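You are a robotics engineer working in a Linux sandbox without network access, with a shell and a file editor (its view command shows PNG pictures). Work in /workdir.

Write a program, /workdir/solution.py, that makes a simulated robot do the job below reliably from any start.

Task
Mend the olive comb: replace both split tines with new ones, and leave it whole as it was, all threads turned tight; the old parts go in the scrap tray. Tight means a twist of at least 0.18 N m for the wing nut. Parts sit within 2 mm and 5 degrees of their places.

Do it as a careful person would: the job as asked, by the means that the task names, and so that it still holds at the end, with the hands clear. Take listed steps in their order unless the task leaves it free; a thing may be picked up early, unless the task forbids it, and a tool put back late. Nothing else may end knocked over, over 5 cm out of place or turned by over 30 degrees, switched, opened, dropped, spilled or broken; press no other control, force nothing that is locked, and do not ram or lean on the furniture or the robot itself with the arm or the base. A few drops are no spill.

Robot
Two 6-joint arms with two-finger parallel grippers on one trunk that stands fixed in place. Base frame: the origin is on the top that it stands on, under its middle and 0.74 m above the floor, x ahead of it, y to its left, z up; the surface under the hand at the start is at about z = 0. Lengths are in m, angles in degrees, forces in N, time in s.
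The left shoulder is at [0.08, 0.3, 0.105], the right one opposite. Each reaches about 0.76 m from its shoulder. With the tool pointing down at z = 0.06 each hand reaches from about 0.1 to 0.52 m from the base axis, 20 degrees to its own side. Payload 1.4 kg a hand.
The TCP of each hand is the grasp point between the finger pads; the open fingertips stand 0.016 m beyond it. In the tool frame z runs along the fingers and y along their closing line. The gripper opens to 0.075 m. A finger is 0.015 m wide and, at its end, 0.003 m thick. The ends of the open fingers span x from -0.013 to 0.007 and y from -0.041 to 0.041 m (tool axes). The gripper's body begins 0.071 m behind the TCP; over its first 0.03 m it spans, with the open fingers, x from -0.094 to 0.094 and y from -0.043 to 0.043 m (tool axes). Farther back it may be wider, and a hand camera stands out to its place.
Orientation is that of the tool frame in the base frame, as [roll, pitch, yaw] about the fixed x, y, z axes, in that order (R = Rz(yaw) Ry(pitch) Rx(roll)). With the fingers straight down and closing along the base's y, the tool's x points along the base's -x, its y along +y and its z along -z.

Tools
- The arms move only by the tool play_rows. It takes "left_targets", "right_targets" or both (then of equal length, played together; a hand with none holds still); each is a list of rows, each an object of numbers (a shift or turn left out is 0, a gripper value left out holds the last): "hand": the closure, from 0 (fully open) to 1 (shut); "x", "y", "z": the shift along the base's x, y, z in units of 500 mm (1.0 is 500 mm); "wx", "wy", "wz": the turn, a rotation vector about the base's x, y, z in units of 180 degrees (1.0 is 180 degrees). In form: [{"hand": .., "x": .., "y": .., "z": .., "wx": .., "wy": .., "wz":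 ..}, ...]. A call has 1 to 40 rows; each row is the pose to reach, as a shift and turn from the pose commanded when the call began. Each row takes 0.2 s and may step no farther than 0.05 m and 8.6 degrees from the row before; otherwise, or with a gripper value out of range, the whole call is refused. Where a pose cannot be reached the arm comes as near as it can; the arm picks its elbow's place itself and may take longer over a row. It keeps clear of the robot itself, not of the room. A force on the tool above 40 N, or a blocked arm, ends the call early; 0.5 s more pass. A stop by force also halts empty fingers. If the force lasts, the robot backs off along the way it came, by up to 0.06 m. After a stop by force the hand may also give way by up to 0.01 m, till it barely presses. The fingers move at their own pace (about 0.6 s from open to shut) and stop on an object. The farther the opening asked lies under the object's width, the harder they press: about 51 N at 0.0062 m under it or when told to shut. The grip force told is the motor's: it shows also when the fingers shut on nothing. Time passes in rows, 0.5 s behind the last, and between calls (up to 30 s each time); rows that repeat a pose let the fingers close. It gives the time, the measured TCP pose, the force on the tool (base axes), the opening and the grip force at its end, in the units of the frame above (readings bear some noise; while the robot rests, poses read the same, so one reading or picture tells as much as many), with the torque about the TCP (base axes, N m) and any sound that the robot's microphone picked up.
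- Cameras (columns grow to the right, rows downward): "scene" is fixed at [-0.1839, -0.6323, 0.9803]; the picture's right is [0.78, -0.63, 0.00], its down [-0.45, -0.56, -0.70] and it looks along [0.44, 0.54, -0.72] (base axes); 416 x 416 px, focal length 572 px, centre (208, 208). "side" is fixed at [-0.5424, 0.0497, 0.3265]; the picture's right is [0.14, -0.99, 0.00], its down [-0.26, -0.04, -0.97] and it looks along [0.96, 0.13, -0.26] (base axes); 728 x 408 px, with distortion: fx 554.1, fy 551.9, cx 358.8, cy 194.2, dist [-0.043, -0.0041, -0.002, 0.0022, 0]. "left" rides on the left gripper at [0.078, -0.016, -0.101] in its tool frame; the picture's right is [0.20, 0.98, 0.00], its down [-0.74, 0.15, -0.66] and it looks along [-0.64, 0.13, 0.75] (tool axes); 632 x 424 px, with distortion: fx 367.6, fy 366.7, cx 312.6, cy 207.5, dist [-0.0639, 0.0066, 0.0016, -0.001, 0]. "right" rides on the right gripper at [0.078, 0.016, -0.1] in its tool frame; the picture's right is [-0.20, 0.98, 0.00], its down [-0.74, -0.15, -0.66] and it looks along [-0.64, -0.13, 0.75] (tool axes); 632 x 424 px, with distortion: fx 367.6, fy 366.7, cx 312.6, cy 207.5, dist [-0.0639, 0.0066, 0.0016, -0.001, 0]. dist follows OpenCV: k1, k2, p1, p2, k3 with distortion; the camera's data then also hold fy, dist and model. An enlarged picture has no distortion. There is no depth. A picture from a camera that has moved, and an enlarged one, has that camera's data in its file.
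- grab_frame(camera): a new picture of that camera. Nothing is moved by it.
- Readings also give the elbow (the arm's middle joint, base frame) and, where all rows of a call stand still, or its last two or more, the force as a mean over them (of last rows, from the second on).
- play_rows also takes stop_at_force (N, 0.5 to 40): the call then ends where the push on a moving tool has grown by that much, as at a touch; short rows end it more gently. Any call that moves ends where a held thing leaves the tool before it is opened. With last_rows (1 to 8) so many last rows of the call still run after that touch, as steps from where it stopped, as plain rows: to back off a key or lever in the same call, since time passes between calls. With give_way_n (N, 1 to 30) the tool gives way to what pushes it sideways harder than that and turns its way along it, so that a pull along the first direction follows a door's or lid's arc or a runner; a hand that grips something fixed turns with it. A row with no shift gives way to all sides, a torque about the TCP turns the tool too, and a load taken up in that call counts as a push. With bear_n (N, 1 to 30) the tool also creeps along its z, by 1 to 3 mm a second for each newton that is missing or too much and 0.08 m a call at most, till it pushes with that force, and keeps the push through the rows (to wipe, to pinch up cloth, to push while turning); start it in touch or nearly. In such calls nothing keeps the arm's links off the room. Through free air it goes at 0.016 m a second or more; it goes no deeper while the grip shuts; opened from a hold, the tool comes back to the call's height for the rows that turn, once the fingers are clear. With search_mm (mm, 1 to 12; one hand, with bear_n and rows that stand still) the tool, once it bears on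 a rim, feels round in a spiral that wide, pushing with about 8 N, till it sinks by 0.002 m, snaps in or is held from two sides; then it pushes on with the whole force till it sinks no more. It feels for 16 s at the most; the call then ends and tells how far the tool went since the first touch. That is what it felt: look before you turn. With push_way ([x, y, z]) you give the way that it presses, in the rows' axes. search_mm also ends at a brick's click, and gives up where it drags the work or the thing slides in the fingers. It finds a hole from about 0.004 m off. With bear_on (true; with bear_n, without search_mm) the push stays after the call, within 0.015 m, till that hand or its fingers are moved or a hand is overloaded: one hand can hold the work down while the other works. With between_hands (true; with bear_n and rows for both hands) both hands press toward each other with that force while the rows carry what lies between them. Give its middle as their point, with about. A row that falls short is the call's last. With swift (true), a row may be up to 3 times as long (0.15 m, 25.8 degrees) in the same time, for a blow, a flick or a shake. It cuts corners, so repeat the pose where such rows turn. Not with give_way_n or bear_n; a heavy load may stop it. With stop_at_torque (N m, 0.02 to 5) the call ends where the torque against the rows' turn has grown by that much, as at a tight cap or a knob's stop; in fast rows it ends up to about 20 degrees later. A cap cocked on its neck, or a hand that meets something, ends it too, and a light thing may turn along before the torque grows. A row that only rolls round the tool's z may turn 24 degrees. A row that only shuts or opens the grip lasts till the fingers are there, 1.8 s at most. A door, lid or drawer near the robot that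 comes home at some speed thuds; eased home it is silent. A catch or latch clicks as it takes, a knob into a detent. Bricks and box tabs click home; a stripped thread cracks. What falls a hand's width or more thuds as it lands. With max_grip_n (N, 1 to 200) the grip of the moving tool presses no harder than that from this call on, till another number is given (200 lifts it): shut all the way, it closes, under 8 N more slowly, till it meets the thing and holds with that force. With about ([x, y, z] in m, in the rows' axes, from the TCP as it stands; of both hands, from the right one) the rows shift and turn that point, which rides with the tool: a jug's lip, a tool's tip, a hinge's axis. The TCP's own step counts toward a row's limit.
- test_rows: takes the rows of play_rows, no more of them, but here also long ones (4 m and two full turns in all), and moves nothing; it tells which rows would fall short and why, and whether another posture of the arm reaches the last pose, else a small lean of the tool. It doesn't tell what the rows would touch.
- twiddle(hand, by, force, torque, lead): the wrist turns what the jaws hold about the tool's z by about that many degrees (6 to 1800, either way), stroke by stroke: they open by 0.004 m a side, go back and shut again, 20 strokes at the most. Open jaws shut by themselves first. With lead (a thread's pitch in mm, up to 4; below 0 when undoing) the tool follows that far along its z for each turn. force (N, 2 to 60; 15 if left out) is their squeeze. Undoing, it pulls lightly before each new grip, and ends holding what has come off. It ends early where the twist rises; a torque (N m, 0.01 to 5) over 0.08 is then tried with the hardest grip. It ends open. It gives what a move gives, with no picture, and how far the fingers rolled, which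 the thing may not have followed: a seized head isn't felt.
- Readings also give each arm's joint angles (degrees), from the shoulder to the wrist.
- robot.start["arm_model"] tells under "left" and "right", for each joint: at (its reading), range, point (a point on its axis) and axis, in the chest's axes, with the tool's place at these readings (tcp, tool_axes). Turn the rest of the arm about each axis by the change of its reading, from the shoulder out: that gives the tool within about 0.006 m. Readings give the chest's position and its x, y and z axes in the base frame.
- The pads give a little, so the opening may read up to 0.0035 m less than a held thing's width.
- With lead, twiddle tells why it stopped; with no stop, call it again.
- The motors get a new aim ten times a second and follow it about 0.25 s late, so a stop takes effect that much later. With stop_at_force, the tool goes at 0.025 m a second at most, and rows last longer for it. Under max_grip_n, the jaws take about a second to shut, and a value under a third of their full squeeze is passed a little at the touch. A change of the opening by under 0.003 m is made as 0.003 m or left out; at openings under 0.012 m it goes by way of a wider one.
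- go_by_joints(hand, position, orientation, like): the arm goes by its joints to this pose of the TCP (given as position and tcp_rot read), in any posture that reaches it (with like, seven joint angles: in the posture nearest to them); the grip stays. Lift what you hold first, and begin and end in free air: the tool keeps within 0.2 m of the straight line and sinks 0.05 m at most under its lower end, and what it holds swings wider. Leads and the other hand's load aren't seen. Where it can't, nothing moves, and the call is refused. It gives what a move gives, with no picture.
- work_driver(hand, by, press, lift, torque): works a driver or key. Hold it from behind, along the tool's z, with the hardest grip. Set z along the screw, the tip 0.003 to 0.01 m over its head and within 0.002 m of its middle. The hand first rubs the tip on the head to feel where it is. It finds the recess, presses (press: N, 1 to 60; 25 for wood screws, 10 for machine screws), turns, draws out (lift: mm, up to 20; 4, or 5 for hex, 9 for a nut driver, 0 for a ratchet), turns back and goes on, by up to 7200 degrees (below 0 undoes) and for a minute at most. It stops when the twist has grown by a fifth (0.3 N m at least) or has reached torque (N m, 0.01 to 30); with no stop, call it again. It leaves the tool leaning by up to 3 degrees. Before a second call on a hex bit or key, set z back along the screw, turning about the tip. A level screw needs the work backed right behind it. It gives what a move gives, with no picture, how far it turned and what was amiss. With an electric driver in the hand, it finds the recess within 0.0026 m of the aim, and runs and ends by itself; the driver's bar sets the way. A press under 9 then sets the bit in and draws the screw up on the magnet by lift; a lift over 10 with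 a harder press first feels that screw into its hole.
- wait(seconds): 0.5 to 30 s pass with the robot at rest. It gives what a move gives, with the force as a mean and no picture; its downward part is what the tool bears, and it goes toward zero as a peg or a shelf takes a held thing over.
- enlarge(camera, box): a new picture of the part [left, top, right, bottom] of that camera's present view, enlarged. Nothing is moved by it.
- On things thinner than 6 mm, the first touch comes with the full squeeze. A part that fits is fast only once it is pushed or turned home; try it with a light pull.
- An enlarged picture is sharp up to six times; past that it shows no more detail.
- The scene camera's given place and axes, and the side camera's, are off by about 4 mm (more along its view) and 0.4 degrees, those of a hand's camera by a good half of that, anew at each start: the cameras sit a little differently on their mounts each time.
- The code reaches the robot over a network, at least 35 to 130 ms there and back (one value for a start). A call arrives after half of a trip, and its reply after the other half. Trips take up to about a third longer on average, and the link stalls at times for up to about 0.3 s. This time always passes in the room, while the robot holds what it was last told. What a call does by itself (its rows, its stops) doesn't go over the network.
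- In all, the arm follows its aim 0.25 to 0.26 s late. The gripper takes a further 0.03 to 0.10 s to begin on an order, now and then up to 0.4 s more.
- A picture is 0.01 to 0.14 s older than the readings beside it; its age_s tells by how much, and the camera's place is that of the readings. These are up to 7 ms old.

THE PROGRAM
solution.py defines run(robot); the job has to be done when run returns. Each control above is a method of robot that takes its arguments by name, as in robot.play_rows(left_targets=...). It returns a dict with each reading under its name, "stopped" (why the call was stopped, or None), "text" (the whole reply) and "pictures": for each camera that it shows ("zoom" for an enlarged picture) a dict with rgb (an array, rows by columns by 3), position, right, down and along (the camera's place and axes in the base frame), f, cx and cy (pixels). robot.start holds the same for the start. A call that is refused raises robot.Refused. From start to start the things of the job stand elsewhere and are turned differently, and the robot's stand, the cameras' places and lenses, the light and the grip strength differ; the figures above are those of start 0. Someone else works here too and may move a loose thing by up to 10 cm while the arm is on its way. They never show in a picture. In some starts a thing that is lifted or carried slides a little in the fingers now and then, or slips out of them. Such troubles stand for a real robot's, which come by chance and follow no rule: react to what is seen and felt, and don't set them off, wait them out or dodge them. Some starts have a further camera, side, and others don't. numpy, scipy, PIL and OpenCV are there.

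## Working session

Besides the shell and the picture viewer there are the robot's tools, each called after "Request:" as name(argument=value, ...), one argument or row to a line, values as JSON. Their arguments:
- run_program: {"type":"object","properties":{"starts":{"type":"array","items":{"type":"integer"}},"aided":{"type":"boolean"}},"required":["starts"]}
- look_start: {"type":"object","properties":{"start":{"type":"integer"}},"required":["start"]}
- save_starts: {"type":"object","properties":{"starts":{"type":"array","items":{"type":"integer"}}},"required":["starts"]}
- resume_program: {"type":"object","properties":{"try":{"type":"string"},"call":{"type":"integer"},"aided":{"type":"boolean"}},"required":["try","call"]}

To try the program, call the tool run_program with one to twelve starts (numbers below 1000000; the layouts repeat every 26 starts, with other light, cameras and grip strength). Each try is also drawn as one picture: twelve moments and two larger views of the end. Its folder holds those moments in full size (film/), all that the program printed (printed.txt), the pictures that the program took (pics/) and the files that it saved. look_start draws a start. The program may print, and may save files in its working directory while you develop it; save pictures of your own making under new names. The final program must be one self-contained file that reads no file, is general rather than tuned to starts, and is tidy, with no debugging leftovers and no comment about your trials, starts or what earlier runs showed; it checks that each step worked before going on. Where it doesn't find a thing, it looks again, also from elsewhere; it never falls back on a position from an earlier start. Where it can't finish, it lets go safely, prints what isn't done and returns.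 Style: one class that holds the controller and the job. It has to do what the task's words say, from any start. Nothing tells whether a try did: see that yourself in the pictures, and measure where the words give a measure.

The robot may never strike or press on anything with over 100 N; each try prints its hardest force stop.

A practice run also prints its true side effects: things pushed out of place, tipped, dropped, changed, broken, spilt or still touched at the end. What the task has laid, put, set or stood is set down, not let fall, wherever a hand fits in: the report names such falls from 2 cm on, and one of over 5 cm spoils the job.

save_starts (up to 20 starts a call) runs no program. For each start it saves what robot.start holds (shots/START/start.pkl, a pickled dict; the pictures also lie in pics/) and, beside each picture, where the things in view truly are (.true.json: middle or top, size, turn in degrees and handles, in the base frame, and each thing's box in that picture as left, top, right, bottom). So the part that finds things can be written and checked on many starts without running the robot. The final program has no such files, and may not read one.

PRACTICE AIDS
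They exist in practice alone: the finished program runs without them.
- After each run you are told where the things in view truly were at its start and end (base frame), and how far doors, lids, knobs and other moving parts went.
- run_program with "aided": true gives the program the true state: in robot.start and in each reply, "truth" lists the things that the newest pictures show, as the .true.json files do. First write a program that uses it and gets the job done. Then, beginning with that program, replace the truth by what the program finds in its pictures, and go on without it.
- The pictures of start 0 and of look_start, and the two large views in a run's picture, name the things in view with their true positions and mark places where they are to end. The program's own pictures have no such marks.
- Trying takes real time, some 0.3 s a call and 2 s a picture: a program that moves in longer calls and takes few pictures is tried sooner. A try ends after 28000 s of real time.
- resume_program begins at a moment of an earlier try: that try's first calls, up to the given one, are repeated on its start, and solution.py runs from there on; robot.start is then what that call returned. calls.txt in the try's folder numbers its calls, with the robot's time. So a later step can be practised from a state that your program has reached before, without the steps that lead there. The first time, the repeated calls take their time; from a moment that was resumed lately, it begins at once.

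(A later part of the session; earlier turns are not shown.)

Request:
run_program(
  starts=[401,402,403,404,405,406,407,408,409,410,411,412],
)

```text
start 401: the program ran to its end; ended at 956 s after 682 calls; force stops 0; side effects: none; picture: runs/043_start401/film.png
truly, at the start (base frame, m): olive comb middle [0.242, 0.003, 0.026], turned -74.0 degrees; tine middle [0.209, 0.116, 0.058], turned -74.0 degrees; tine middle [0.275, 0.265, 0.054], turned -90.0 degrees; tine middle [0.222, 0.07, 0.058], turned -74.0 degrees; tine middle [0.229, 0.047, 0.058], turned -74.0 degrees; tine middle [0.275, 0.215, 0.054], turned -90.0 degrees; tine middle [0.243, 0.001, 0.058], turned -74.0 degrees; keeper bar middle [0.226, 0.059, 0.036], turned -74.0 degrees; wing nut middle [0.196, 0.16, 0.053], turned -74.0 degrees; wing nut middle [0.255, -0.042, 0.053], turned -74.0 degrees; split tine middle [0.215, 0.093, 0.058], turned -74.0 degrees; split tine middle [0.236, 0.024, 0.058], turned -74.0 degrees; scrap tray top [0.324, -0.366, 0.004], turned -59.0 degrees; scrap tray middle [0.324, -0.366, 0.014], turned -59.0 degrees; leaflet middle [0.609, -0.01, 0.133], turned -91.0 degrees
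truly, at the end (base frame, m): olive comb middle [0.234, -0.009, 0.026], turned -68.0 degrees; tine middle [0.189, 0.1, 0.058], turned -67.0 degrees; tine middle [0.199, 0.078, 0.058], turned -67.0 degrees; tine middle [0.207, 0.056, 0.058], turned -68.0 degrees; tine middle [0.217, 0.034, 0.058], turned -67.0 degrees; tine middle [0.226, 0.012, 0.058], turned -52.0 degrees; tine middle [0.235, -0.01, 0.058], turned -67.0 degrees; keeper bar middle [0.212, 0.045, 0.036], turned -67.0 degrees; wing nut middle [0.172, 0.142, 0.053], turned 35.0 degrees; wing nut middle [0.252, -0.052, 0.052], turned -84.0 degrees; split tine middle [0.313, -0.373, 0.01], turned 174.0 degrees; split tine middle [0.34, -0.37, 0.01], turned 142.0 degrees; scrap tray top [0.324, -0.366, 0.004], turned -59.0 degrees; scrap tray middle [0.324, -0.366, 0.014], turned -59.0 degrees
The comb is mended.

start 402: the program ran to its end; ended at 844 s after 597 calls; force stops 0; side effects: none; picture: runs/043_start402/film.png
truly, at the start (base frame, m): olive comb middle [0.386, 0.262, 0.026], turned -162.0 degrees; tine middle [0.499, 0.297, 0.058], turned -162.0 degrees; tine middle [0.594, 0.417, 0.054], turned -135.0 degrees; tine middle [0.453, 0.283, 0.058], turned -162.0 degrees; tine middle [0.43, 0.276, 0.058], turned -162.0 degrees; tine middle [0.559, 0.382, 0.054], turned -135.0 degrees; tine middle [0.384, 0.261, 0.058], turned -162.0 degrees; keeper bar middle [0.442, 0.279, 0.036], turned -162.0 degrees; wing nut middle [0.542, 0.311, 0.053], turned -162.0 degrees; wing nut middle [0.342, 0.247, 0.053], turned -162.0 degrees; split tine middle [0.476, 0.29, 0.058], turned -162.0 degrees; split tine middle [0.407, 0.268, 0.058], turned -162.0 degrees; scrap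 tray top [0.27, -0.064, 0.004], turned -104.0 degrees; scrap tray middle [0.27, -0.064, 0.014], turned -104.0 degrees; leaflet middle [0.639, 0.031, 0.133], turned -132.0 degrees
truly, at the end (base frame, m): olive comb middle [0.39, 0.262, 0.026], turned -163.0 degrees; tine middle [0.503, 0.297, 0.058], turned -162.0 degrees; tine middle [0.48, 0.289, 0.058], turned 139.0 degrees; tine middle [0.457, 0.282, 0.058], turned -165.0 degrees; tine middle [0.434, 0.275, 0.058], turned -164.0 degrees; tine middle [0.411, 0.268, 0.058], turned 137.0 degrees; tine middle [0.388, 0.261, 0.058], turned -165.0 degrees; keeper bar middle [0.446, 0.278, 0.036], turned -163.0 degrees; wing nut middle [0.545, 0.31, 0.053], turned 32.0 degrees; wing nut middle [0.345, 0.248, 0.053], turned -153.0 degrees; split tine middle [0.279, -0.084, 0.01], turned 103.0 degrees; split tine middle [0.27, -0.057, 0.01], turned 109.0 degrees; scrap tray top [0.27, -0.064, 0.004], turned -104.0 degrees; scrap tray middle [0.27, -0.064, 0.014], turned -104.0 degrees
The comb is mended.

start 403: the program ran to its end; ended at 830 s after 553 calls; force stops 0; side effects: none; picture: runs/043_start403/film.png
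truly, at the start (base frame, m): olive comb middle [0.336, 0.232, 0.026], turned -112.0 degrees; tine middle [0.38, 0.342, 0.058], turned -112.0 degrees; tine middle [0.594, 0.417, 0.054], turned -135.0 degrees; tine middle [0.362, 0.297, 0.058], turned -112.0 degrees; tine middle [0.353, 0.275, 0.058], turned -112.0 degrees; tine middle [0.559, 0.382, 0.054], turned -135.0 degrees; tine middle [0.335, 0.231, 0.058], turned -112.0 degrees; keeper bar middle [0.358, 0.286, 0.036], turned -112.0 degrees; wing nut middle [0.397, 0.384, 0.053], turned -112.0 degrees; wing nut middle [0.319, 0.189, 0.053], turned -112.0 degrees; split tine middle [0.371, 0.32, 0.058], turned -112.0 degrees; split tine middle [0.344, 0.253, 0.058], turned -112.0 degrees; scrap tray top [0.134, 0.053, 0.004], turned -138.0 degrees; leaflet middle [0.515, -0.032, 0.133], turned -122.0 degrees; scrap tray middle [0.134, 0.053, 0.014], turned -138.0 degrees
truly, at the end (base frame, m): olive comb middle [0.319, 0.238, 0.026], turned -115.0 degrees; tine middle [0.369, 0.346, 0.058], turned -116.0 degrees; tine middle [0.328, 0.258, 0.058], turned -176.0 degrees; tine middle [0.348, 0.302, 0.058], turned -115.0 degrees; tine middle [0.338, 0.28, 0.058], turned -115.0 degrees; tine middle [0.359, 0.324, 0.058], turned -174.0 degrees; tine middle [0.318, 0.237, 0.058], turned -116.0 degrees; keeper bar middle [0.343, 0.291, 0.036], turned -115.0 degrees; wing nut middle [0.388, 0.386, 0.053], turned -134.0 degrees; wing nut middle [0.299, 0.196, 0.053], turned -139.0 degrees; split tine middle [0.132, 0.051, 0.01], turned -66.0 degrees; split tine middle [0.107, 0.085, 0.01], turned -54.0 degrees; scrap tray top [0.134, 0.053, 0.004], turned -138.0 degrees; leaflet middle [0.515, -0.032, 0.133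], turned -122.0 degrees
The comb is mended.

start 404: the program ran to its end; ended at 975 s after 707 calls; force stops 0; side effects: none; picture: runs/043_start404/film.png
truly, at the start (base frame, m): olive comb middle [0.448, 0.104, 0.026], turned -9.0 degrees; tine middle [0.332, 0.122, 0.058], turned -9.0 degrees; tine middle [0.235, -0.025, 0.054], turned 0.0 degrees; tine middle [0.379, 0.115, 0.058], turned -9.0 degrees; tine middle [0.403, 0.111, 0.058], turned -9.0 degrees; tine middle [0.285, -0.025, 0.054], turned 0.0 degrees; tine middle [0.45, 0.104, 0.058], turned -9.0 degrees; keeper bar middle [0.391, 0.113, 0.036], turned -9.0 degrees; wing nut middle [0.287, 0.129, 0.053], turned -9.0 degrees; wing nut middle [0.495, 0.097, 0.053], turned -9.0 degrees; split tine middle [0.355, 0.119, 0.058], turned -9.0 degrees; split tine middle [0.426, 0.108, 0.058], turned -9.0 degrees; scrap tray top [0.746, -0.133, 0.004], turned 30.0 degrees; leaflet middle [0.569, 0.288, 0.133], turned -5.0 degrees; scrap tray middle [0.746, -0.133, 0.014], turned 30.0 degrees
truly, at the end (base frame, m): olive comb middle [0.425, 0.107, 0.026], turned -9.0 degrees; tine middle [0.309, 0.125, 0.058], turned -12.0 degrees; tine middle [0.404, 0.11, 0.058], turned -39.0 degrees; tine middle [0.357, 0.118, 0.058], turned -9.0 degrees; tine middle [0.38, 0.114, 0.058], turned -9.0 degrees; tine middle [0.333, 0.121, 0.058], turned -8.0 degrees; tine middle [0.428, 0.106, 0.058], turned -7.0 degrees; keeper bar middle [0.368, 0.115, 0.036], turned -9.0 degrees; wing nut middle [0.264, 0.133, 0.053], turned 8.0 degrees; wing nut middle [0.472, 0.099, 0.053], turned 47.0 degrees; split tine middle [0.702, -0.093, 0.01], turned -43.0 degrees; split tine middle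 [0.729, -0.066, 0.024], turned -110.0 degrees; scrap tray top [0.746, -0.133, 0.004], turned 30.0 degrees; leaflet middle [0.569, 0.288, 0.133], turned -5.0 degrees
Trouble: the fingers do not hold the second nut
Trouble: the tine 5 is not where it was
Perhaps not scrapped: split tine 5 cannot be seen anywhere.
The comb is mended.

start 405: the program ran to its end; ended at 897 s after 606 calls; force stops 0; side effects: none; picture: runs/043_start405/film.png
truly, at the start (base frame, m): olive comb middle [0.32, -0.154, 0.026], turned -19.0 degrees; tine middle [0.208, -0.116, 0.058], turned -19.0 degrees; tine middle [0.235, -0.025, 0.054], turned 0.0 degrees; tine middle [0.254, -0.131, 0.058], turned -19.0 degrees; tine middle [0.276, -0.139, 0.058], turned -19.0 degrees; tine middle [0.285, -0.025, 0.054], turned 0.0 degrees; tine middle [0.322, -0.155, 0.058], turned -19.0 degrees; keeper bar middle [0.265, -0.135, 0.036], turned -19.0 degrees; wing nut middle [0.166, -0.101, 0.053], turned -19.0 degrees; wing nut middle [0.364, -0.169, 0.053], turned -19.0 degrees; split tine middle [0.231, -0.124, 0.058], turned -19.0 degrees; split tine middle [0.299, -0.147, 0.058], turned -19.0 degrees; scrap tray top [0.562, 0.035, 0.004], turned 105.0 degrees; leaflet middle [0.641, 0.298, 0.133], turned 3.0 degrees; scrap tray middle [0.562, 0.035, 0.014], turned 105.0 degrees
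truly, at the end (base frame, m): olive comb middle [0.322, -0.155, 0.026], turned -25.0 degrees; tine middle [0.215, -0.106, 0.058], turned -20.0 degrees; tine middle [0.237, -0.116, 0.058], turned -10.0 degrees; tine middle [0.259, -0.126, 0.058], turned -25.0 degrees; tine middle [0.281, -0.136, 0.058], turned -28.0 degrees; tine middle [0.303, -0.146, 0.058], turned 20.0 degrees; tine middle [0.324, -0.156, 0.058], turned -25.0 degrees; keeper bar middle [0.27, -0.132, 0.036], turned -25.0 degrees; wing nut middle [0.174, -0.087, 0.053], turned -112.0 degrees; wing nut middle [0.365, -0.175, 0.053], turned 119.0 degrees; split tine middle [0.568, 0.02, 0.01], turned -43.0 degrees; split tine middle [0.549, 0.055, 0.01], turned -59.0 degrees; scrap tray top [0.562, 0.035, 0.004], turned 105.0 degrees; leaflet middle [0.641, 0.298, 0.133], turned 3.0 degrees; scrap tray middle [0.562, 0.035, 0.014], turned 105.0 degrees
Trouble: the first nut does not go onto its stud
The comb is mended.

start 406: the program ran to its end; ended at 883 s after 624 calls; force stops 0; side effects: none; picture: runs/043_start406/film.png
truly, at the start (base frame, m): olive comb middle [0.345, -0.107, 0.026], turned -12.0 degrees; tine middle [0.23, -0.084, 0.058], turned -12.0 degrees; tine middle [0.078, 0.099, 0.054], turned -45.0 degrees; tine middle [0.277, -0.093, 0.058], turned -12.0 degrees; tine middle [0.3, -0.098, 0.058], turned -12.0 degrees; tine middle [0.113, 0.064, 0.054], turned -45.0 degrees; tine middle [0.347, -0.108, 0.058], turned -12.0 degrees; keeper bar middle [0.289, -0.096, 0.036], turned -12.0 degrees; wing nut middle [0.186, -0.075, 0.053], turned -12.0 degrees; wing nut middle [0.391, -0.117, 0.053], turned -12.0 degrees; split tine middle [0.253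, -0.089, 0.058], turned -12.0 degrees; split tine middle [0.324, -0.103, 0.058], turned -12.0 degrees; scrap tray top [0.478, -0.424, 0.004], turned -42.0 degrees; scrap tray middle [0.478, -0.424, 0.014], turned -42.0 degrees; leaflet middle [0.554, 0.066, 0.133], turned -45.0 degrees
truly, at the end (base frame, m): olive comb middle [0.331, -0.122, 0.026], turned -19.0 degrees; tine middle [0.22, -0.084, 0.058], turned -20.0 degrees; tine middle [0.242, -0.092, 0.058], turned -68.0 degrees; tine middle [0.265, -0.099, 0.058], turned -23.0 degrees; tine middle [0.288, -0.107, 0.058], turned -18.0 degrees; tine middle [0.311, -0.115, 0.058], turned -65.0 degrees; tine middle [0.333, -0.123, 0.058], turned -22.0 degrees; keeper bar middle [0.277, -0.104, 0.036], turned -19.0 degrees; wing nut middle [0.177, -0.07, 0.053], turned 109.0 degrees; wing nut middle [0.376, -0.137, 0.053], turned 71.0 degrees; split tine middle [0.43, -0.407, 0.01], turned -35.0 degrees; split tine middle [0.501, -0.436, 0.01], turned 132.0 degrees; scrap tray top [0.478, -0.424, 0.004], turned -42.0 degrees; leaflet middle [0.554, 0.066, 0.133], turned -45.0 degrees
The comb is mended.

start 407: the program ran to its end; ended at 900 s after 610 calls; force stops 0; side effects: none; picture: runs/043_start407/film.png
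truly, at the start (base frame, m): olive comb middle [0.306, 0.222, 0.026], turned -172.0 degrees; tine middle [0.423, 0.238, 0.058], turned -172.0 degrees; tine middle [0.559, 0.382, 0.054], turned -135.0 degrees; tine middle [0.375, 0.232, 0.058], turned -172.0 degrees; tine middle [0.351, 0.228, 0.058], turned -172.0 degrees; tine middle [0.523, 0.346, 0.054], turned -135.0 degrees; tine middle [0.304, 0.221, 0.058], turned -172.0 degrees; keeper bar middle [0.363, 0.23, 0.036], turned -172.0 degrees; wing nut middle [0.467, 0.245, 0.053], turned -172.0 degrees; wing nut middle [0.259, 0.215, 0.053], turned -172.0 degrees; split tine middle [0.399, 0.235, 0.058], turned -172.0 degrees; split tine middle [0.328, 0.225, 0.058], turned -172.0 degrees; scrap tray top [0.204, -0.19, 0.004], turned -152.0 degrees; scrap tray middle [0.204, -0.19, 0.014], turned -152.0 degrees; leaflet middle [0.595, 0.072, 0.133], turned -139.0 degrees
truly, at the end (base frame, m): olive comb middle [0.314, 0.208, 0.026], turned -172.0 degrees; tine middle [0.43, 0.224, 0.058], turned -168.0 degrees; tine middle [0.336, 0.211, 0.058], turned 133.0 degrees; tine middle [0.383, 0.218, 0.058], turned -172.0 degrees; tine middle [0.359, 0.214, 0.058], turned -171.0 degrees; tine middle [0.407, 0.221, 0.058], turned 138.0 degrees; tine middle [0.312, 0.208, 0.058], turned -171.0 degrees; keeper bar middle [0.371, 0.216, 0.036], turned -172.0 degrees; wing nut middle [0.475, 0.231, 0.053], turned -9.0 degrees; wing nut middle [0.267, 0.202, 0.052], turned 95.0 degrees; split tine middle [0.165, -0.209, 0.01], turned 20.0 degrees; split tine middle [0.192, -0.148, 0.01], turned 87.0 degrees; scrap tray top [0.204, -0.19, 0.004], turned -152.0 degrees; scrap tray middle [0.204, -0.19, 0.014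], turned -152.0 degrees; leaflet middle [0.595, 0.072, 0.133], turned -139.0 degrees
The comb is mended.

start 408: the program ran to its end; ended at 917 s after 653 calls; force stops 0; side effects: none; picture: runs/043_start408/film.png
truly, at the start (base frame, m): olive comb middle [0.28, 0.275, 0.026], turned -61.0 degrees; tine middle [0.223, 0.378, 0.058], turned -61.0 degrees; tine middle [0.594, 0.417, 0.054], turned -135.0 degrees; tine middle [0.246, 0.336, 0.058], turned -61.0 degrees; tine middle [0.258, 0.315, 0.058], turned -61.0 degrees; tine middle [0.559, 0.382, 0.054], turned -135.0 degrees; tine middle [0.281, 0.273, 0.058], turned -61.0 degrees; keeper bar middle [0.252, 0.326, 0.036], turned -61.0 degrees; wing nut middle [0.201, 0.418, 0.053], turned -61.0 degrees; wing nut middle [0.302, 0.234, 0.053], turned -61.0 degrees; split tine middle [0.235, 0.357, 0.058], turned -61.0 degrees; split tine middle [0.269, 0.294, 0.058], turned -61.0 degrees; scrap tray top [0.157, -0.08, 0.004], turned -109.0 degrees; scrap tray middle [0.157, -0.08, 0.014], turned -109.0 degrees; leaflet middle [0.497, -0.068, 0.133], turned -136.0 degrees
truly, at the end (base frame, m): olive comb middle [0.272, 0.268, 0.026], turned -63.0 degrees; tine middle [0.218, 0.374, 0.058], turned -69.0 degrees; tine middle [0.263, 0.288, 0.058], turned -138.0 degrees; tine middle [0.241, 0.331, 0.058], turned -69.0 degrees; tine middle [0.251, 0.31, 0.058], turned -64.0 degrees; tine middle [0.23, 0.352, 0.058], turned 161.0 degrees; tine middle [0.273, 0.267, 0.058], turned -61.0 degrees; keeper bar middle [0.246, 0.32, 0.036], turned -63.0 degrees; wing nut middle [0.198, 0.413, 0.053], turned -18.0 degrees; wing nut middle [0.294, 0.227, 0.053], turned -10.0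 degrees; split tine middle [0.172, -0.08, 0.01], turned 119.0 degrees; split tine middle [0.134, -0.075, 0.01], turned -83.0 degrees; scrap tray top [0.157, -0.08, 0.004], turned -109.0 degrees; scrap tray middle [0.157, -0.08, 0.014], turned -109.0 degrees; leaflet middle [0.497, -0.068, 0.133], turned -136.0 degrees
The comb is mended.

start 409: the program ran to its end; ended at 929 s after 673 calls; force stops 1, the hardest at 40 N; side effects: none; picture: runs/043_start409/film.png
truly, at the start (base frame, m): olive comb middle [0.24, -0.016, 0.026], turned -55.0 degrees; tine middle [0.172, 0.08, 0.058], turned -55.0 degrees; tine middle [0.275, 0.265, 0.054], turned -90.0 degrees; tine middle [0.199, 0.041, 0.058], turned -55.0 degrees; tine middle [0.213, 0.021, 0.058], turned -55.0 degrees; tine middle [0.275, 0.215, 0.054], turned -90.0 degrees; tine middle [0.241, -0.018, 0.058], turned -55.0 degrees; keeper bar middle [0.206, 0.031, 0.036], turned -55.0 degrees; wing nut middle [0.146, 0.117, 0.053], turned -55.0 degrees; wing nut middle [0.267, -0.055, 0.053], turned -55.0 degrees; split tine middle [0.186, 0.061, 0.058], turned -55.0 degrees; split tine middle [0.227, 0.002, 0.058], turned -55.0 degrees; scrap tray top [0.289, -0.36, 0.004], turned -74.0 degrees; scrap tray middle [0.289, -0.36, 0.014], turned -74.0 degrees; leaflet middle [0.527, 0.023, 0.133], turned -79.0 degrees
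truly, at the end (base frame, m): olive comb middle [0.223, -0.027, 0.026], turned -64.0 degrees; tine middle [0.171, 0.08, 0.058], turned -66.0 degrees; tine middle [0.182, 0.058, 0.058], turned -79.0 degrees; tine middle [0.193, 0.036, 0.058], turned -68.0 degrees; tine middle [0.203, 0.015, 0.058], turned -63.0 degrees; tine middle [0.214, -0.007, 0.058], turned 131.0 degrees; tine middle [0.224, -0.029, 0.058], turned -61.0 degrees; keeper bar middle [0.197, 0.026, 0.036], turned -65.0 degrees; wing nut middle [0.152, 0.12, 0.053], turned -95.0 degrees; wing nut middle [0.243, -0.069, 0.053], turned 138.0 degrees; split tine middle [0.258, -0.357, 0.01], turned -30.0 degrees; split tine middle [0.315, -0.353, 0.01], turned 128.0 degrees; scrap tray top [0.289, -0.36, 0.004], turned -74.0 degrees; scrap tray middle [0.289, -0.36, 0.014], turned -74.0 degrees
Trouble: the right arm fell short: stopped in row 1 (right hand): the force on the tool passed its limit at 40 N (the readings are from after the stop); the commanded pose is now the measured one
The comb is mended.

start 410: the program ran to its end; ended at 830 s after 562 calls; force stops 0; side effects: none; picture: runs/043_start410/film.png
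truly, at the start (base frame, m): olive comb middle [0.296, -0.004, 0.026], turned -89.0 degrees; tine middle [0.294, 0.114, 0.058], turned -89.0 degrees; tine middle [0.275, 0.265, 0.054], turned -90.0 degrees; tine middle [0.295, 0.066, 0.058], turned -89.0 degrees; tine middle [0.295, 0.042, 0.058], turned -89.0 degrees; tine middle [0.275, 0.215, 0.054], turned -90.0 degrees; tine middle [0.296, -0.006, 0.058], turned -89.0 degrees; keeper bar middle [0.295, 0.054, 0.036], turned -89.0 degrees; wing nut middle [0.293, 0.159, 0.053], turned -89.0 degrees; wing nut middle [0.297, -0.051, 0.053], turned -89.0 degrees; split tine middle [0.294, 0.09, 0.058], turned -89.0 degrees; split tine middle [0.296, 0.018, 0.058], turned -89.0 degrees; scrap tray top [0.225, -0.416, 0.004], turned -115.0 degrees; scrap tray middle [0.225, -0.416, 0.014], turned -115.0 degrees; leaflet middle [0.542, -0.064, 0.133], turned -95.0 degrees
truly, at the end (base frame, m): olive comb middle [0.288, 0.003, 0.026], turned -90.0 degrees; tine middle [0.288, 0.12, 0.058], turned -91.0 degrees; tine middle [0.288, 0.096, 0.058], turned -73.0 degrees; tine middle [0.288, 0.072, 0.058], turned -96.0 degrees; tine middle [0.288, 0.048, 0.058], turned -90.0 degrees; tine middle [0.288, 0.024, 0.058], turned -88.0 degrees; tine middle [0.288, 0.0, 0.058], turned -93.0 degrees; keeper bar middle [0.288, 0.06, 0.036], turned -90.0 degrees; wing nut middle [0.288, 0.166, 0.053], turned 93.0 degrees; wing nut middle [0.288, -0.044, 0.052], turned -92.0 degrees; split tine middle [0.254, -0.43, 0.01], turned 148.0 degrees; split tine middle [0.211, -0.41, 0.01], turned -95.0 degrees; scrap tray top [0.225, -0.416, 0.004], turned -115.0 degrees; scrap tray middle [0.225, -0.416, 0.014], turned -115.0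 degrees; leaflet middle [0.542, -0.064, 0.133], turned -95.0 degrees
The comb is mended.

start 411: the program ran to its end; ended at 916 s after 602 calls; force stops 0; side effects: none; picture: runs/043_start411/film.png
truly, at the start (base frame, m): olive comb middle [0.256, 0.29, 0.026], turned -81.0 degrees; tine middle [0.237, 0.407, 0.058], turned -81.0 degrees; tine middle [0.225, 0.615, 0.054], turned -90.0 degrees; tine middle [0.245, 0.359, 0.058], turned -81.0 degrees; tine middle [0.249, 0.336, 0.058], turned -81.0 degrees; tine middle [0.225, 0.565, 0.054], turned -90.0 degrees; tine middle [0.256, 0.288, 0.058], turned -81.0 degrees; keeper bar middle [0.247, 0.347, 0.036], turned -81.0 degrees; wing nut middle [0.229, 0.451, 0.053], turned -81.0 degrees; wing nut middle [0.264, 0.244, 0.053], turned -81.0 degrees; split tine middle [0.241, 0.383, 0.058], turned -81.0 degrees; split tine middle [0.252, 0.312, 0.058], turned -81.0 degrees; scrap tray top [0.232, -0.018, 0.004], turned -120.0 degrees; scrap tray middle [0.232, -0.018, 0.014], turned -120.0 degrees; leaflet middle [0.51, 0.438, 0.133], turned -98.0 degrees
truly, at the end (base frame, m): olive comb middle [0.261, 0.289, 0.026], turned -82.0 degrees; tine middle [0.244, 0.406, 0.058], turned -82.0 degrees; tine middle [0.258, 0.311, 0.058], turned -155.0 degrees; tine middle [0.251, 0.358, 0.058], turned -81.0 degrees; tine middle [0.255, 0.334, 0.058], turned -80.0 degrees; tine middle [0.248, 0.382, 0.058], turned -125.0 degrees; tine middle [0.262, 0.287, 0.058], turned -80.0 degrees; keeper bar middle [0.253, 0.347, 0.036], turned -82.0 degrees; wing nut middle [0.238, 0.45, 0.053], turned 46.0 degrees; wing nut middle [0.268, 0.242, 0.053], turned 24.0 degrees; split tine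 middle [0.249, -0.027, 0.01], turned 105.0 degrees; split tine middle [0.234, -0.003, 0.01], turned 95.0 degrees; scrap tray top [0.232, -0.018, 0.004], turned -120.0 degrees; scrap tray middle [0.232, -0.018, 0.014], turned -120.0 degrees
The comb is mended.

start 412: the program ran to its end; ended at 879 s after 601 calls; force stops 0; side effects: none; picture: runs/043_start412/film.png
truly, at the start (base frame, m): olive comb middle [0.265, 0.159, 0.026], turned -178.0 degrees; tine middle [0.383, 0.162, 0.058], turned -178.0 degrees; tine middle [0.594, 0.417, 0.054], turned -135.0 degrees; tine middle [0.335, 0.161, 0.058], turned -178.0 degrees; tine middle [0.311, 0.16, 0.058], turned -178.0 degrees; tine middle [0.559, 0.382, 0.054], turned -135.0 degrees; tine middle [0.263, 0.159, 0.058], turned -178.0 degrees; keeper bar middle [0.323, 0.161, 0.036], turned -178.0 degrees; wing nut middle [0.428, 0.163, 0.053], turned -178.0 degrees; wing nut middle [0.218, 0.158, 0.053], turned -178.0 degrees; split tine middle [0.359, 0.161, 0.058], turned -178.0 degrees; split tine middle [0.287, 0.16, 0.058], turned -178.0 degrees; scrap tray top [0.178, -0.125, 0.004], turned -136.0 degrees; scrap tray middle [0.178, -0.125, 0.014], turned -136.0 degrees; leaflet middle [0.593, 0.039, 0.133], turned -142.0 degrees
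truly, at the end (base frame, m): olive comb middle [0.288, 0.165, 0.026], turned -177.0 degrees; tine middle [0.406, 0.171, 0.058], turned -176.0 degrees; tine middle [0.382, 0.17, 0.058], turned 122.0 degrees; tine middle [0.358, 0.168, 0.058], turned -178.0 degrees; tine middle [0.334, 0.167, 0.058], turned -161.0 degrees; tine middle [0.31, 0.166, 0.058], turned 126.0 degrees; tine middle [0.286, 0.165, 0.058], turned -174.0 degrees; keeper bar middle [0.346, 0.168, 0.036], turned -177.0 degrees; wing nut middle [0.451, 0.173, 0.053], turned -99.0 degrees; wing nut middle [0.241, 0.163, 0.053], turned 139.0 degrees; split tine middle [0.158, -0.106, 0.01], turned 94.0 degrees; split tine middle [0.183, -0.135, 0.01], turned -135.0 degrees; scrap tray top [0.178, -0.125, 0.004], turned -136.0 degrees; scrap tray middle [0.178, -0.125, 0.014], turned -136.0 degrees
The comb is mended.
```

View /workdir/runs/043_start404/film.png

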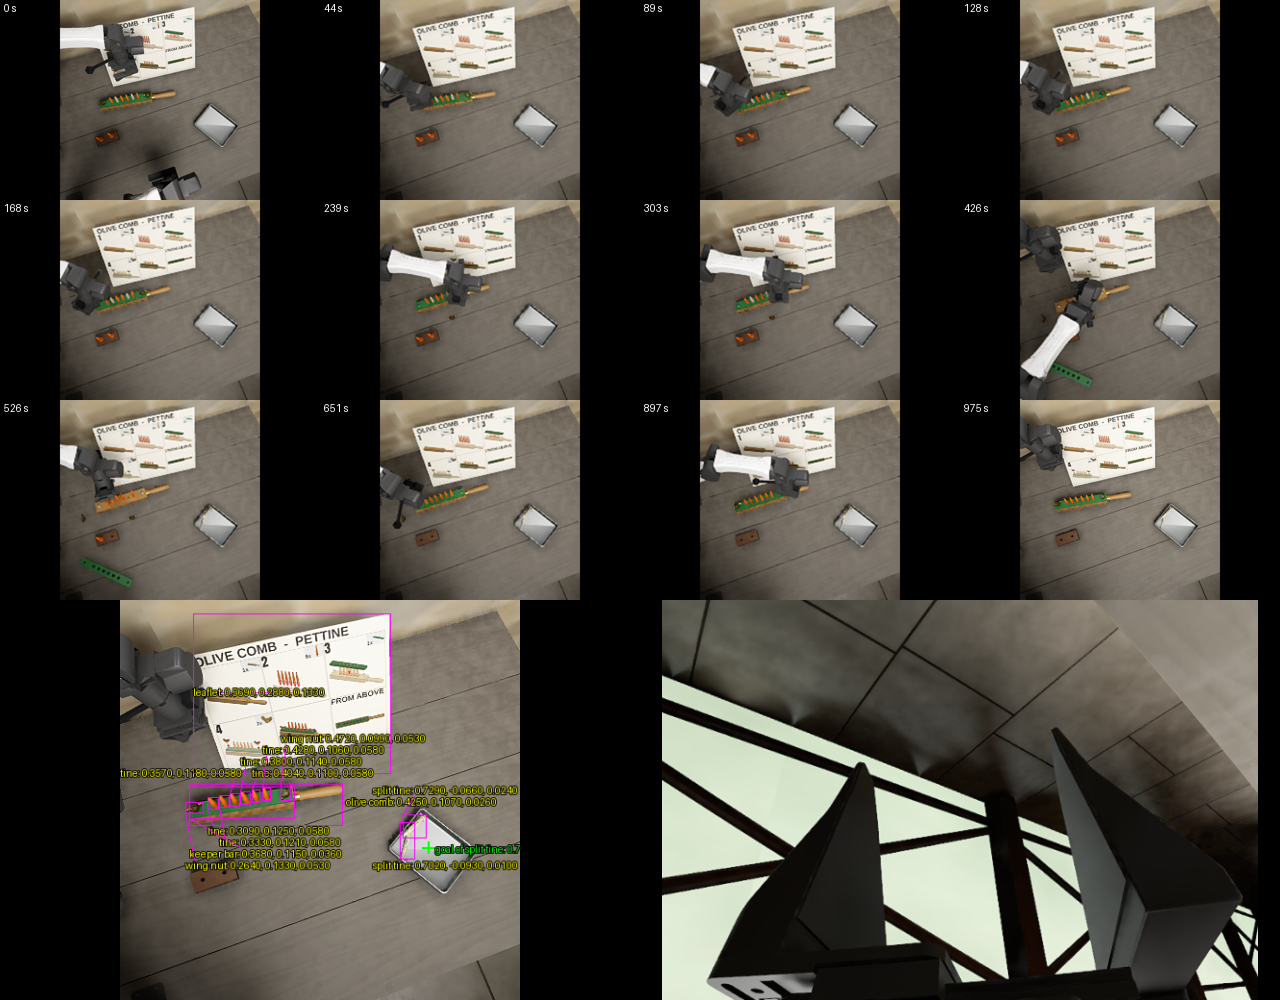

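```bash
cd /workdir && grep -n "def scrap\|def tines_in_tray\|def lay_in_tray\|def into_tray" src/*.py; grep -n "    def " src/f_job.py; ls runs/043_start404 runs/043_start404/film; head -5 runs/043_start404/calls.txt; grep -n -i "stopped\|force" runs/043_start409/calls.txt | head
```

```text
src/c_vision.py:324:def tines_in_tray(view, tray):
src/f_job.py:603:    def scrap(self, name):
4:    def table_outline(self):
11:    def table_spots(self, name, rests=None):
29:    def tray_spots(self):
48:    def comb_spots(self, name, x, z):
54:    def lift_for(self, name, base, grip):
61:    def plan_carry(self, name, base=None, spots=None, hands=SIDES, grips=None, margin=0):
82:    def approach(self, hand, base, place, lift, opening=None):
101:    def grips(self, hand, name):
108:    def close_on(self, hand, name):
112:    def take(self, name, plan):
129:    def pick(self, name, base, spots, hands=SIDES, grips=None):
133:        def planner(margin):
144:    def relay(self, name, planner):
164:    def bring(self, hand, base, spots):
181:    def tool_for(self, hand, pose):
187:    def release(self, hand, base, place):
196:    def lay_down(self, hand, base, spots):
202:    def set_down(self, hand, name):
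212:    def hover(self, hand, place, tolerance, trim=0.0):
238:    def sinks(self, hand, height, trim):
245:    def plug_in(self, hand, place):
266:    def slip_on(self, hand, place):
291:    def stroke_merits(self, hand, name, x, tilt):
309:    def plan_strokes(self, name, x, least=0):
323:    def prepare_strokes(self, name, x):
330:    def stroke_start(self, name, plan, way, firm):
344:    def grip_nut(self, name, plan, way, firm):
368:    def screw(self, name, angles):
373:    def turn(self, hand, name, start, angle, back=None, press=4):
389:    def way_back(self, name, end, angle):
395:    def comes_off(self, hand, name, pose):
414:    def tighten(self, hand, name, start, angle):
442:    def still_fits(self, name, plan):
446:    def undo(self, name):
463:    def start_thread(self, name, x):
481:    def do_up(self, name, tight):
500:    def slides_freely(self, goal):
506:    def plan_slide(self, goal):
523:    def slide_comb(self, goal):
540:    def shift_comb(self, planner):
558:    def arrange(self, planner, part=None):
571:    def plan_work(self, margin):
581:    def survey(self):
595:    def lay_aside(self, name):
603:    def scrap(self, name):
611:    def fit(self, name, x, z, lower):
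622:    def fit_nut(self, name, x, tight):
630:    def return_comb(self):
634:    def steps(self):
651:    def lies_rightly(self, name):
662:    def lies_free(self, name):
667:    def plan_rescue(self, name, margin=0):
677:    def retrieve(self, hand, name):
701:    def free_hand(self, hand):
711:    def recover(self, again):
732:    def finish(self, hand):
740:    def insist(self, step, *arguments):
754:    def mend(self):
runs/043_start404:
calls.txt
film
film.png
pics
printed.txt
solution.py

runs/043_start404/film:
00_0s.png
01_44s.png
02_89s.png
03_128s.png
04_168s.png
05_239s.png
06_303s.png
07_426s.png
08_526s.png
09_651s.png
10_897s.png
11_975s.png
1 0.1 s enlarge
2 0.2 s enlarge
3 0.3 s enlarge
4 0.5 s enlarge
5 1.5 s enlarge
```

```bash
cd /workdir && sed -n 1,212p src/f_job.py
```

```text
    # ---- carrying

    def table_outline(self):
        """The part of the table that is sure to be there: what lies between the things on it."""
        marks = [self.corners(name)[:, :2] for name in ("comb", "block", "tray")]
        marks += [apply(self.pose("leaflet"), [(-210, -97, 0), (210, -97, 0)])[:, :2],
                  [(0, 0), (60, 300), (60, -300)]]
        return Delaunay(np.vstack(marks))

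    def table_spots(self, name, rests=None):
        """Poses and costs for laying a part on a free bit of table, near the comb."""
        table, comb = self.table_outline(), self.pose("comb")[:2, 3]
        rests = self.handling(name).rest @ HALF_TURNS if rests is None else rests
        x, y, yaw = np.random.default_rng(0).uniform([80, -400, 0], [520, 400, 360], (3000, 3)).T
        poses = planar(x, y + self.home[1, 3], yaw)[:, None] @ rests
        rim = self.shape(name).spheres
        rim = rim[::len(rim) // 40 + 1]
        points = apply(poses[:, 0], rim[:, :3])
        inside = np.all([table.find_simplex(points[..., :2] + shift) >= 0
                         for shift in ((20, 0), (-20, 0), (0, 20), (0, -20))], (0, 2))
        gaps = self.gaps(points, rim[:, 3] + 30, [name]) + 30
        good = inside & (gaps > 25)
        costs = norm(poses[:, 0, :2, 3] - comb, axis=1) / 150 + (60 - gaps) / 8
        worse = (lean_of(rests) - lean_of(rests[0])) ** 2 / 200 + abs(rests - rests[0])[:, 2, 3] / 2
        costs = costs[:, None] + worse
        return poses[good].reshape(-1, 4, 4), costs[good].ravel()

    def tray_spots(self):
        """Poses and costs for a tine that lies in the tray, or slants with its peg on the floor."""
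        x, y, yaw, slant, roll = self.rng.uniform([-35, -50, 0, 0, 0], [35, 50, 360, 60, 360],
                                                  (150000, 5)).T
        poses = planar(x, y, yaw) @ spin("y", 90 - slant) @ move(z=-40) @ spin("z", roll)
        spheres = np.array([(0, 0, 3, 4), (0, 0, 16, 8.5), (0, 0, 90, 2.5)])
        points = apply(poses, spheres[:, :3])
        poses[:, 2, 3] += TRAY_FLOOR + 2 - (points[..., 2] - spheres[:, 3]).min(1)
        fallen = points[:, 0] + 85 * spin("z", yaw)[:, :3, 0]
        spare = ([54, 69] - np.abs(np.hstack([points, fallen[:, None]])[..., :2])).min((1, 2))
        good = (spare > 3) & (np.abs(poses[:, 2, 1]) < 0.55)
        costs = (slant / 20) ** 2 + 15 / (np.abs(spare) + 1) + 4 * np.abs(poses[:, 2, 1])
        poses, costs = flatten(self.pose("tray")) @ poses[good], costs[good]
        kept = np.zeros(len(poses), bool)
        for hand in SIDES:
            for grip in HANDLING["split"].grips:
                kept[np.flatnonzero(self.reach(hand, poses @ grip) > 3)[:900]] = True
        return poses[kept], costs[kept]

    def comb_spots(self, name, x, z):
        """Poses and costs for a part in its place; a tine is best seen from beside the row."""
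        turns = self.handling(name).turns
        costs = np.clip(5 - 8 * np.abs(turns[:, 1, 0]), 0, 5) * (self.things[name].kind == "tine")
        return flatten(self.pose("comb")) @ move(x, 0, z) @ turns, costs

    def lift_for(self, name, base, grip):
        """How far above its place on base a part is brought or taken away."""
        if base in (None, "tray"):
            return self.handling(name).lift
        over_tine = TINE_LENGTH + 17 - (grip @ NIP)[2, 3]
        return {"bar": 84, "nut": NUT_LIFT}.get(self.things[name].kind, over_tine)

    def plan_carry(self, name, base=None, spots=None, hands=SIDES, grips=None, margin=0):
        """The hand and grip with which a part can be both taken and put on one of the spots."""
        thing, handling, best = self.things[name], self.handling(name), Record(cost=np.inf)
        terms = handling.opening, np.mean(handling.widths), [name], 1.5, margin + 1
        starts = self.level(name) @ handling.turns
        for hand in hands:
            for rank, grip in enumerate(grips or handling.grips):
                cost = 0.3 * min(rank, 10) + 5 * (not self.arms[hand].calibrated)
                takes = starts @ grip
                askew = 30 * takes[:, 2, 1] ** 2
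                lifts = [self.lift_for(name, parent, grip) for parent in (thing.parent, base)]
                index, more = self.choose(hand, takes, askew, lifts[0], *terms)
                if cost + more < best.cost:
                    cost += more
                    if spots:
                        cost += self.choose(hand, spots[0] @ grip, spots[1], lifts[1], *terms)[1]
                    if cost < best.cost:
                        best = Record(cost=cost, hand=hand, turn=handling.turns[index], grip=grip)
                        best.rank = rank  # DEV
        return best if np.isfinite(best.cost) else None

    def approach(self, hand, base, place, lift, opening=None):
        """Bring the tool, or the part that it holds, over its place on base, by sight."""
        mark = base and self.root(base)
        for turn in range(5):
            target = self.tool_for(hand, self.pose(base) @ place)
            above = move(z=lift) @ target
            if self.reach(hand, np.array([target, above])).min() < -0.5:
                break
            if turn and is_near(self.pose(hand), above, 12, 4):
                self.settle(hand, above, 4)
                return target
            self.travel(hand, above, opening)
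            if self.children(hand):
                self.see_held(hand)
            if mark and not self.see(hand, mark, clearly=mark in ("tray", "block")):
                self.peek(hand, mark)
                mark = None
        raise RuntimeError(f"the {hand} hand cannot get into place")

    def grips(self, hand, name):
        """Shut the fingers; tells whether they stop at the width of this part."""
        self.grip(hand, 0)
        least, most = self.handling(name).widths
        self.note("closed on", name, self.opening(hand))  # DEV
        return least < self.opening(hand) < most

    def close_on(self, hand, name):
        if not self.grips(hand, name):
            raise RuntimeError(f"the fingers do not hold the {name}")

    def take(self, name, plan):
        thing, hand, opening = self.things[name], plan.hand, self.handling(name).opening
        place, lift = plan.turn @ plan.grip, self.lift_for(name, thing.parent, plan.grip)
        self.note("pick", name, hand, "cost %.1f rank %d" % (plan.cost, plan.rank))  # DEV
        target = self.approach(hand, name, place, lift, opening)
        fallen = thing.hold or thing.parent is None and thing.kind in ("tine", "split")
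        if fallen:  # it is taken with the fingertips down on the table
            target = move(z=-np.clip(lowest_point(hand, self.level(name) @ place), 0, 4)) @ target
        self.slide(hand, target)
        self.settle(hand, target, 1)
        self.close_on(hand, name)
        self.attach(name, hand, self.pose(name) @ plan.turn)
        self.slide(hand, move(z=lift) @ target, 14)
        self.close_on(hand, name)
        if fallen:
            self.see_held(hand)

    def pick(self, name, base, spots, hands=SIDES, grips=None):
        """Take a part so that it can go on one of spots(); gives the hand that holds it."""
        thing = self.things[name]

        def planner(margin):
            return self.plan_carry(name, base, spots(), hands, grips, margin)

        if thing.parent not in SIDES:
            movable = thing.hold or base and (thing.parent is None or base == "tray")
            plan = self.arrange(planner, name if movable else None)
            if not plan:
                raise RuntimeError(f"no way to carry the {name}")
            self.take(name, plan)
        return thing.parent

    def relay(self, name, planner):
        """Lay a part on the table where planner(margin) has a plan; tells whether there is room."""
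        thing, handling = self.things[name], self.handling(name)
        before = thing.parent, thing.place, thing.rest
        poses, costs = self.table_spots(name, handling.rest[None])
        grips = [grip for grip in handling.grips if self.plan_carry(name, grips=[grip])]
        for pose in poses[np.argsort(costs)[:120]] if grips else ():
            turned = pose @ handling.turns
            spots = turned, 30 * turned[:, 2, 1] ** 2
            plan = self.plan_carry(name, None, spots, grips=grips)
            self.put(name, None, pose)
            onward, (thing.parent, thing.place, thing.rest) = plan and planner(3), before
            if onward:
                self.note("relay", name)  # DEV
                self.take_up(plan.hand)
                self.take(name, plan)
                self.lay_down(plan.hand, None, spots)
                return True
        return False

    def bring(self, hand, base, spots):
        """Bring the part held over the best of the spots; gives that spot's place on base."""
        name, = self.children(hand)
        thing, grip = self.things[name], inv(self.things[name].place)
        lift, poses = self.lift_for(name, base, grip), spots[0] @ grip
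        # A part that sits deep in the fingers is let go when their tips are on the table.
        poses = move(z=np.clip(-2 - lowest_point(hand, poses), 0, 10)) @ poses
        index, _ = self.choose(hand, poses, spots[1], lift, self.handling(name).opening,
                               self.opening(hand), need=0.3, margin=-1)
        if index is None:
            raise RuntimeError(f"no way to put the {name} in place")
        self.note("put", name, "lean %.0f" % lean_of(spots[0][index]), "cost %.1f" % spots[1][index])  # DEV
        place = thing.seats[base] = inv(self.level(base) if base else EYE) @ spots[0][index]
        self.approach(hand, base, place, lift)
        self.close_on(hand, name)
        return place

    def tool_for(self, hand, pose):
        """The tool's pose with the part that it holds, or else itself, at pose."""
        for name in self.children(hand):
            return pose @ inv(self.things[name].place)
        return pose

    def release(self, hand, base, place):
        name, = self.children(hand)
        lift = self.lift_for(name, base, inv(self.things[name].place))
        way = self.posture(hand, line(self.pose(hand), move(z=lift) @ self.pose(hand)))
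        self.play(hand, self.joints(hand)[None])
        self.grip(hand, self.handling(name).opening)
        self.put(name, base, place)
        self.play(hand, way)

    def lay_down(self, hand, base, spots):
        place = self.bring(hand, base, spots)
        target = self.tool_for(hand, self.pose(base) @ place)
        self.slide(hand, move(z=-min(2.5, lowest_point(hand, target) + 4)) @ target, 12)
        self.release(hand, base, place)

    def set_down(self, hand, name):
        """Lay the part held on the table, as nearly the right way up as the hand can."""
        poses = self.pose(hand) @ spin("y", np.arange(-75, 76, 15)) @ self.things[name].place
        heights = apply(poses @ inv(self.pose(name)), self.corners(name))[..., 2].min(1)
        rests = [*self.handling(name).rest @ HALF_TURNS]
        rests += [inv(flatten(pose)) @ pose for pose in move(z=-heights) @ poses]
        self.lay_down(hand, None, self.table_spots(name, np.array(rests)))
        if not self.lies_rightly(name):
            self.lost[name] = self.pose(name)

    def hover(self, hand, place, tolerance, trim=0.0):
```

```bash
cd /workdir && sed -n 556,790p src/f_job.py; ls runs/043_start404/pics | wc -l
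```

```text
        return False

    def arrange(self, planner, part=None):
        """A plan from planner(margin) with its hand ready; the part or the comb may be moved."""
        for _ in range(6):
            plan = planner(0)
            if plan:
                exact = self.arms[plan.hand].calibrated
                self.take_up(plan.hand)
                if exact:
                    return plan
            elif not (part and self.relay(part, planner) or self.shift_comb(planner)):
                break
        return None

    def plan_work(self, margin):
        """The plan for the first nut, if both nuts can be turned and the bar can be lifted."""
        plans = [self.plan_strokes(name, x, 0.5 + margin) for name, x in zip(NUTS, STUD_PLACES)]
        takes, opening = self.level("bar") @ HANDLING["bar"].grips, HANDLING["bar"].opening
        costs = (self.choose(hand, takes, np.zeros(len(takes)), 90, opening, skip=["bar", *NUTS])[1]
                 for hand in SIDES)
        return plans[0] if all(plans) and min(costs) < 8 else None

    # ---- the job

    def survey(self):
        self.find("leaflet", "comb", "block", "tray")
        self.home = self.level("comb")
        plans = [self.plan_strokes(name, x) for name, x in zip(NUTS, STUD_PLACES)]
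        hands = [plan.hand for plan in plans if plan] + ["left" if self.home[1, 3] > 0 else "right"]
        self.take_up(hands[0])
        self.inspect(hands[0], "leaflet")
        self.leaflet_doubt = 8
        worst = sorted(self.orange, key=lambda name: np.mean(self.orange[name]))
        self.note("orange", [(name, len(v), round(float(np.mean(v)), 2)) for name, v in self.orange.items()])  # DEV
        self.split = {name: self.things[name].place[0, 3] for name in worst[:2]}
        for name in self.split:
            self.things[name].kind = "split"

    def lay_aside(self, name):
        thing = self.things[name]
        if thing.kind == "nut" and thing.parent == "comb":
            self.undo(name)
        if thing.parent is not None:
            hand = self.pick(name, None, lambda: self.table_spots(name))
            self.lay_down(hand, None, self.table_spots(name))

    def scrap(self, name):
        if self.things[name].parent != "tray":
            spots = self.tray_spots()
            hand = self.pick(name, "tray", lambda: spots)
            self.lay_down(hand, "tray", spots)
            if not self.in_tray(hand, name):
                self.lose(name)

    def fit(self, name, x, z, lower):
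        """Take a part to its place in the comb, and put it in with lower(hand, place)."""
        if self.things[name].parent != "comb":
            hand = self.pick(name, "comb", lambda: self.comb_spots(name, x, z))
            place = self.bring(hand, "comb", self.comb_spots(name, x, z))
            if not lower(hand, place):
                raise RuntimeError(f"the {name} does not go into its place")
            self.release(hand, "comb", place)
            if not self.sits(hand, name):
                self.lose(name)

    def fit_nut(self, name, x, tight):
        nut = self.things[name]
        if nut.parent == "comb" and nut.place[2, 3] > THREAD_END - 0.3:
            self.lay_aside(name)
        if nut.parent != "comb":
            self.start_thread(name, x)
        self.do_up(name, tight)

    def return_comb(self):
        if not is_near(self.home @ move(58), self.level("comb") @ move(58), 28, 17):
            self.slide_comb(self.home)

    def steps(self):
        """The job as its steps in order: what each is called, and the call that does it."""
        yield "find the parts", self.survey
        yield "set the comb within reach", self.arrange, self.plan_work
        for name in (*NUTS, "bar"):
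            yield f"take off the {name}", self.lay_aside, name
        for name in self.split:
            yield f"scrap split {name}", self.scrap, name
        for name, x in zip(SPARES, self.split.values()):
            yield f"fit the {name}", self.fit, name, x, TINE_SEAT, self.plug_in
        yield "fit the bar", self.fit, "bar", 0, BAR_SEAT, self.slip_on
        # The bar rests on the tines' collars and would tip under one tight nut.
        yield f"run down the {NUTS[0]}", self.fit_nut, NUTS[0], STUD_PLACES[0], False
        for name, x in zip(NUTS[::-1], STUD_PLACES[::-1]):
            yield f"tighten the {name}", self.fit_nut, name, x, True
        yield "put the comb back in its place", self.return_comb

    def lies_rightly(self, name):
        """Whether a loose part lies the right way up on the table; its pose is then made true."""
        kind, last = self.things[name].kind, self.lost.get(name, self.pose(name))
        alike = self.pose(name) @ FALLEN[kind][0].turns
        for pose in sorted(alike, key=lambda pose: -pose[:, 0] @ last[:, 0]):
            true = flatten(pose @ inv(HANDLING[kind].rest)) @ HANDLING[kind].rest
            if is_near(pose, true, 5, 11):
                self.put(name, None, true)
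                return True
        return False

    def lies_free(self, name):
        spheres = moved(self.pose(name), self.shape(name).spheres)
        gap, = self.gaps(spheres[None, :, :3], spheres[:, 3], [name])
        return gap > 12 and self.plan_carry(name)

    def plan_rescue(self, name, margin=0):
        """Choose a way to hold a fallen part; gives the plan for taking it so, if there is one."""
        thing = self.things[name]
        for thing.hold in FALLEN[thing.kind]:
            plan = self.plan_carry(name, None, self.table_spots(name), margin=margin)
            if plan:
                return plan
        thing.hold = None
        return None

    def retrieve(self, hand, name):
        """Find a part that has gone astray, and see that it lies free and the right way up."""
        thing = self.things[name]
        for _ in range(5):
            if thing.hold:
                self.lost[name], thing.hold = self.pose(name), None
            if not self.seek(hand, name):
                if thing.kind != "split":
                    raise RuntimeError(f"cannot find the {name}")
                print(f"Perhaps not scrapped: split {name} cannot be seen anywhere.")
                self.put(name, "tray", move(z=TRAY_FLOOR) @ LYING)
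            if thing.parent:
                return
            rightly = self.lies_rightly(name)
            self.note("fallen", name, rightly, "z %.0f lean %.0f" % (self.pose(name)[2, 3], lean_of(self.pose(name))))  # DEV
            if rightly and (self.lies_free(name) or not self.plan_rescue(name)):
                return
            if not self.arrange(partial(self.plan_rescue, name)):
                raise RuntimeError(f"the {name} has fallen where it cannot be gripped")
            spots = partial(self.table_spots, name, thing.hold.goals)
            hand = self.pick(name, None, spots)
            self.lay_down(hand, None, spots())
        raise RuntimeError(f"the {name} cannot be laid the right way up")

    def free_hand(self, hand):
        """Raise a hand off the work, with its part only if it still holds that."""
        for name in self.children(hand):
            if not self.grips(hand, name) and not self.see_held(hand):
                self.lost[name], thing = self.pose(name), self.things[name]
                thing.parent = thing.place = thing.hold = None
        if not self.children(hand):
            self.grip(hand, min(self.opening(hand) + 10, WIDEST))
        self.rise(hand)

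    def recover(self, again):
        """Get the hands free after a mishap, and find what has gone astray."""
        working = [hand for hand in SIDES if not self.arms[hand].parked]
        for hand in working:
            self.free_hand(hand)
        for hand in SIDES:
            if again and hand not in working:
                self.park(hand, 80)
        for name in [name for name in self.lost if self.things[name].kind not in HANDLING]:
            self.find(name)
            del self.lost[name]
        for hand in working:
            for name in self.children(hand):
                if again or name in (*NUTS, "bar") or self.lost:
                    self.set_down(hand, name)
        for name in list(self.lost):
            hand = max(SIDES, key=lambda hand: (self.arms[hand].calibrated, hand in working))
            self.take_up(hand)
            self.retrieve(hand, name)
            del self.lost[name]

    def finish(self, hand):
        self.lost.clear()
        if not self.arms[hand].parked:
            self.free_hand(hand)
            for name in self.children(hand):
                self.set_down(hand, name)
            self.park(hand)

    def insist(self, step, *arguments):
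        """Do a step, setting things right and trying again when it goes wrong."""
        for attempt in range(9):
            self.variety = attempt // 2
            try:
                if attempt:
                    self.recover(again=attempt % 3 == 0)
                step(*arguments)
                return True
            except (RuntimeError, ValueError, self.robot.Refused) as trouble:
                print(f"Trouble: {trouble}")
                self.trouble()  # DEV
        return False

    def mend(self):
        for title, *call in self.steps():
            if self.checkpoint(title):  # DEV
                continue  # DEV
            if not self.insist(*call):
                print(f"Not done: {title}, and all that follows.")
                break
        else:
            print("The comb is mended.")
        for hand in SIDES:
            self.insist(self.finish, hand)


def run(robot):
    CombMender(robot).mend()
384
```

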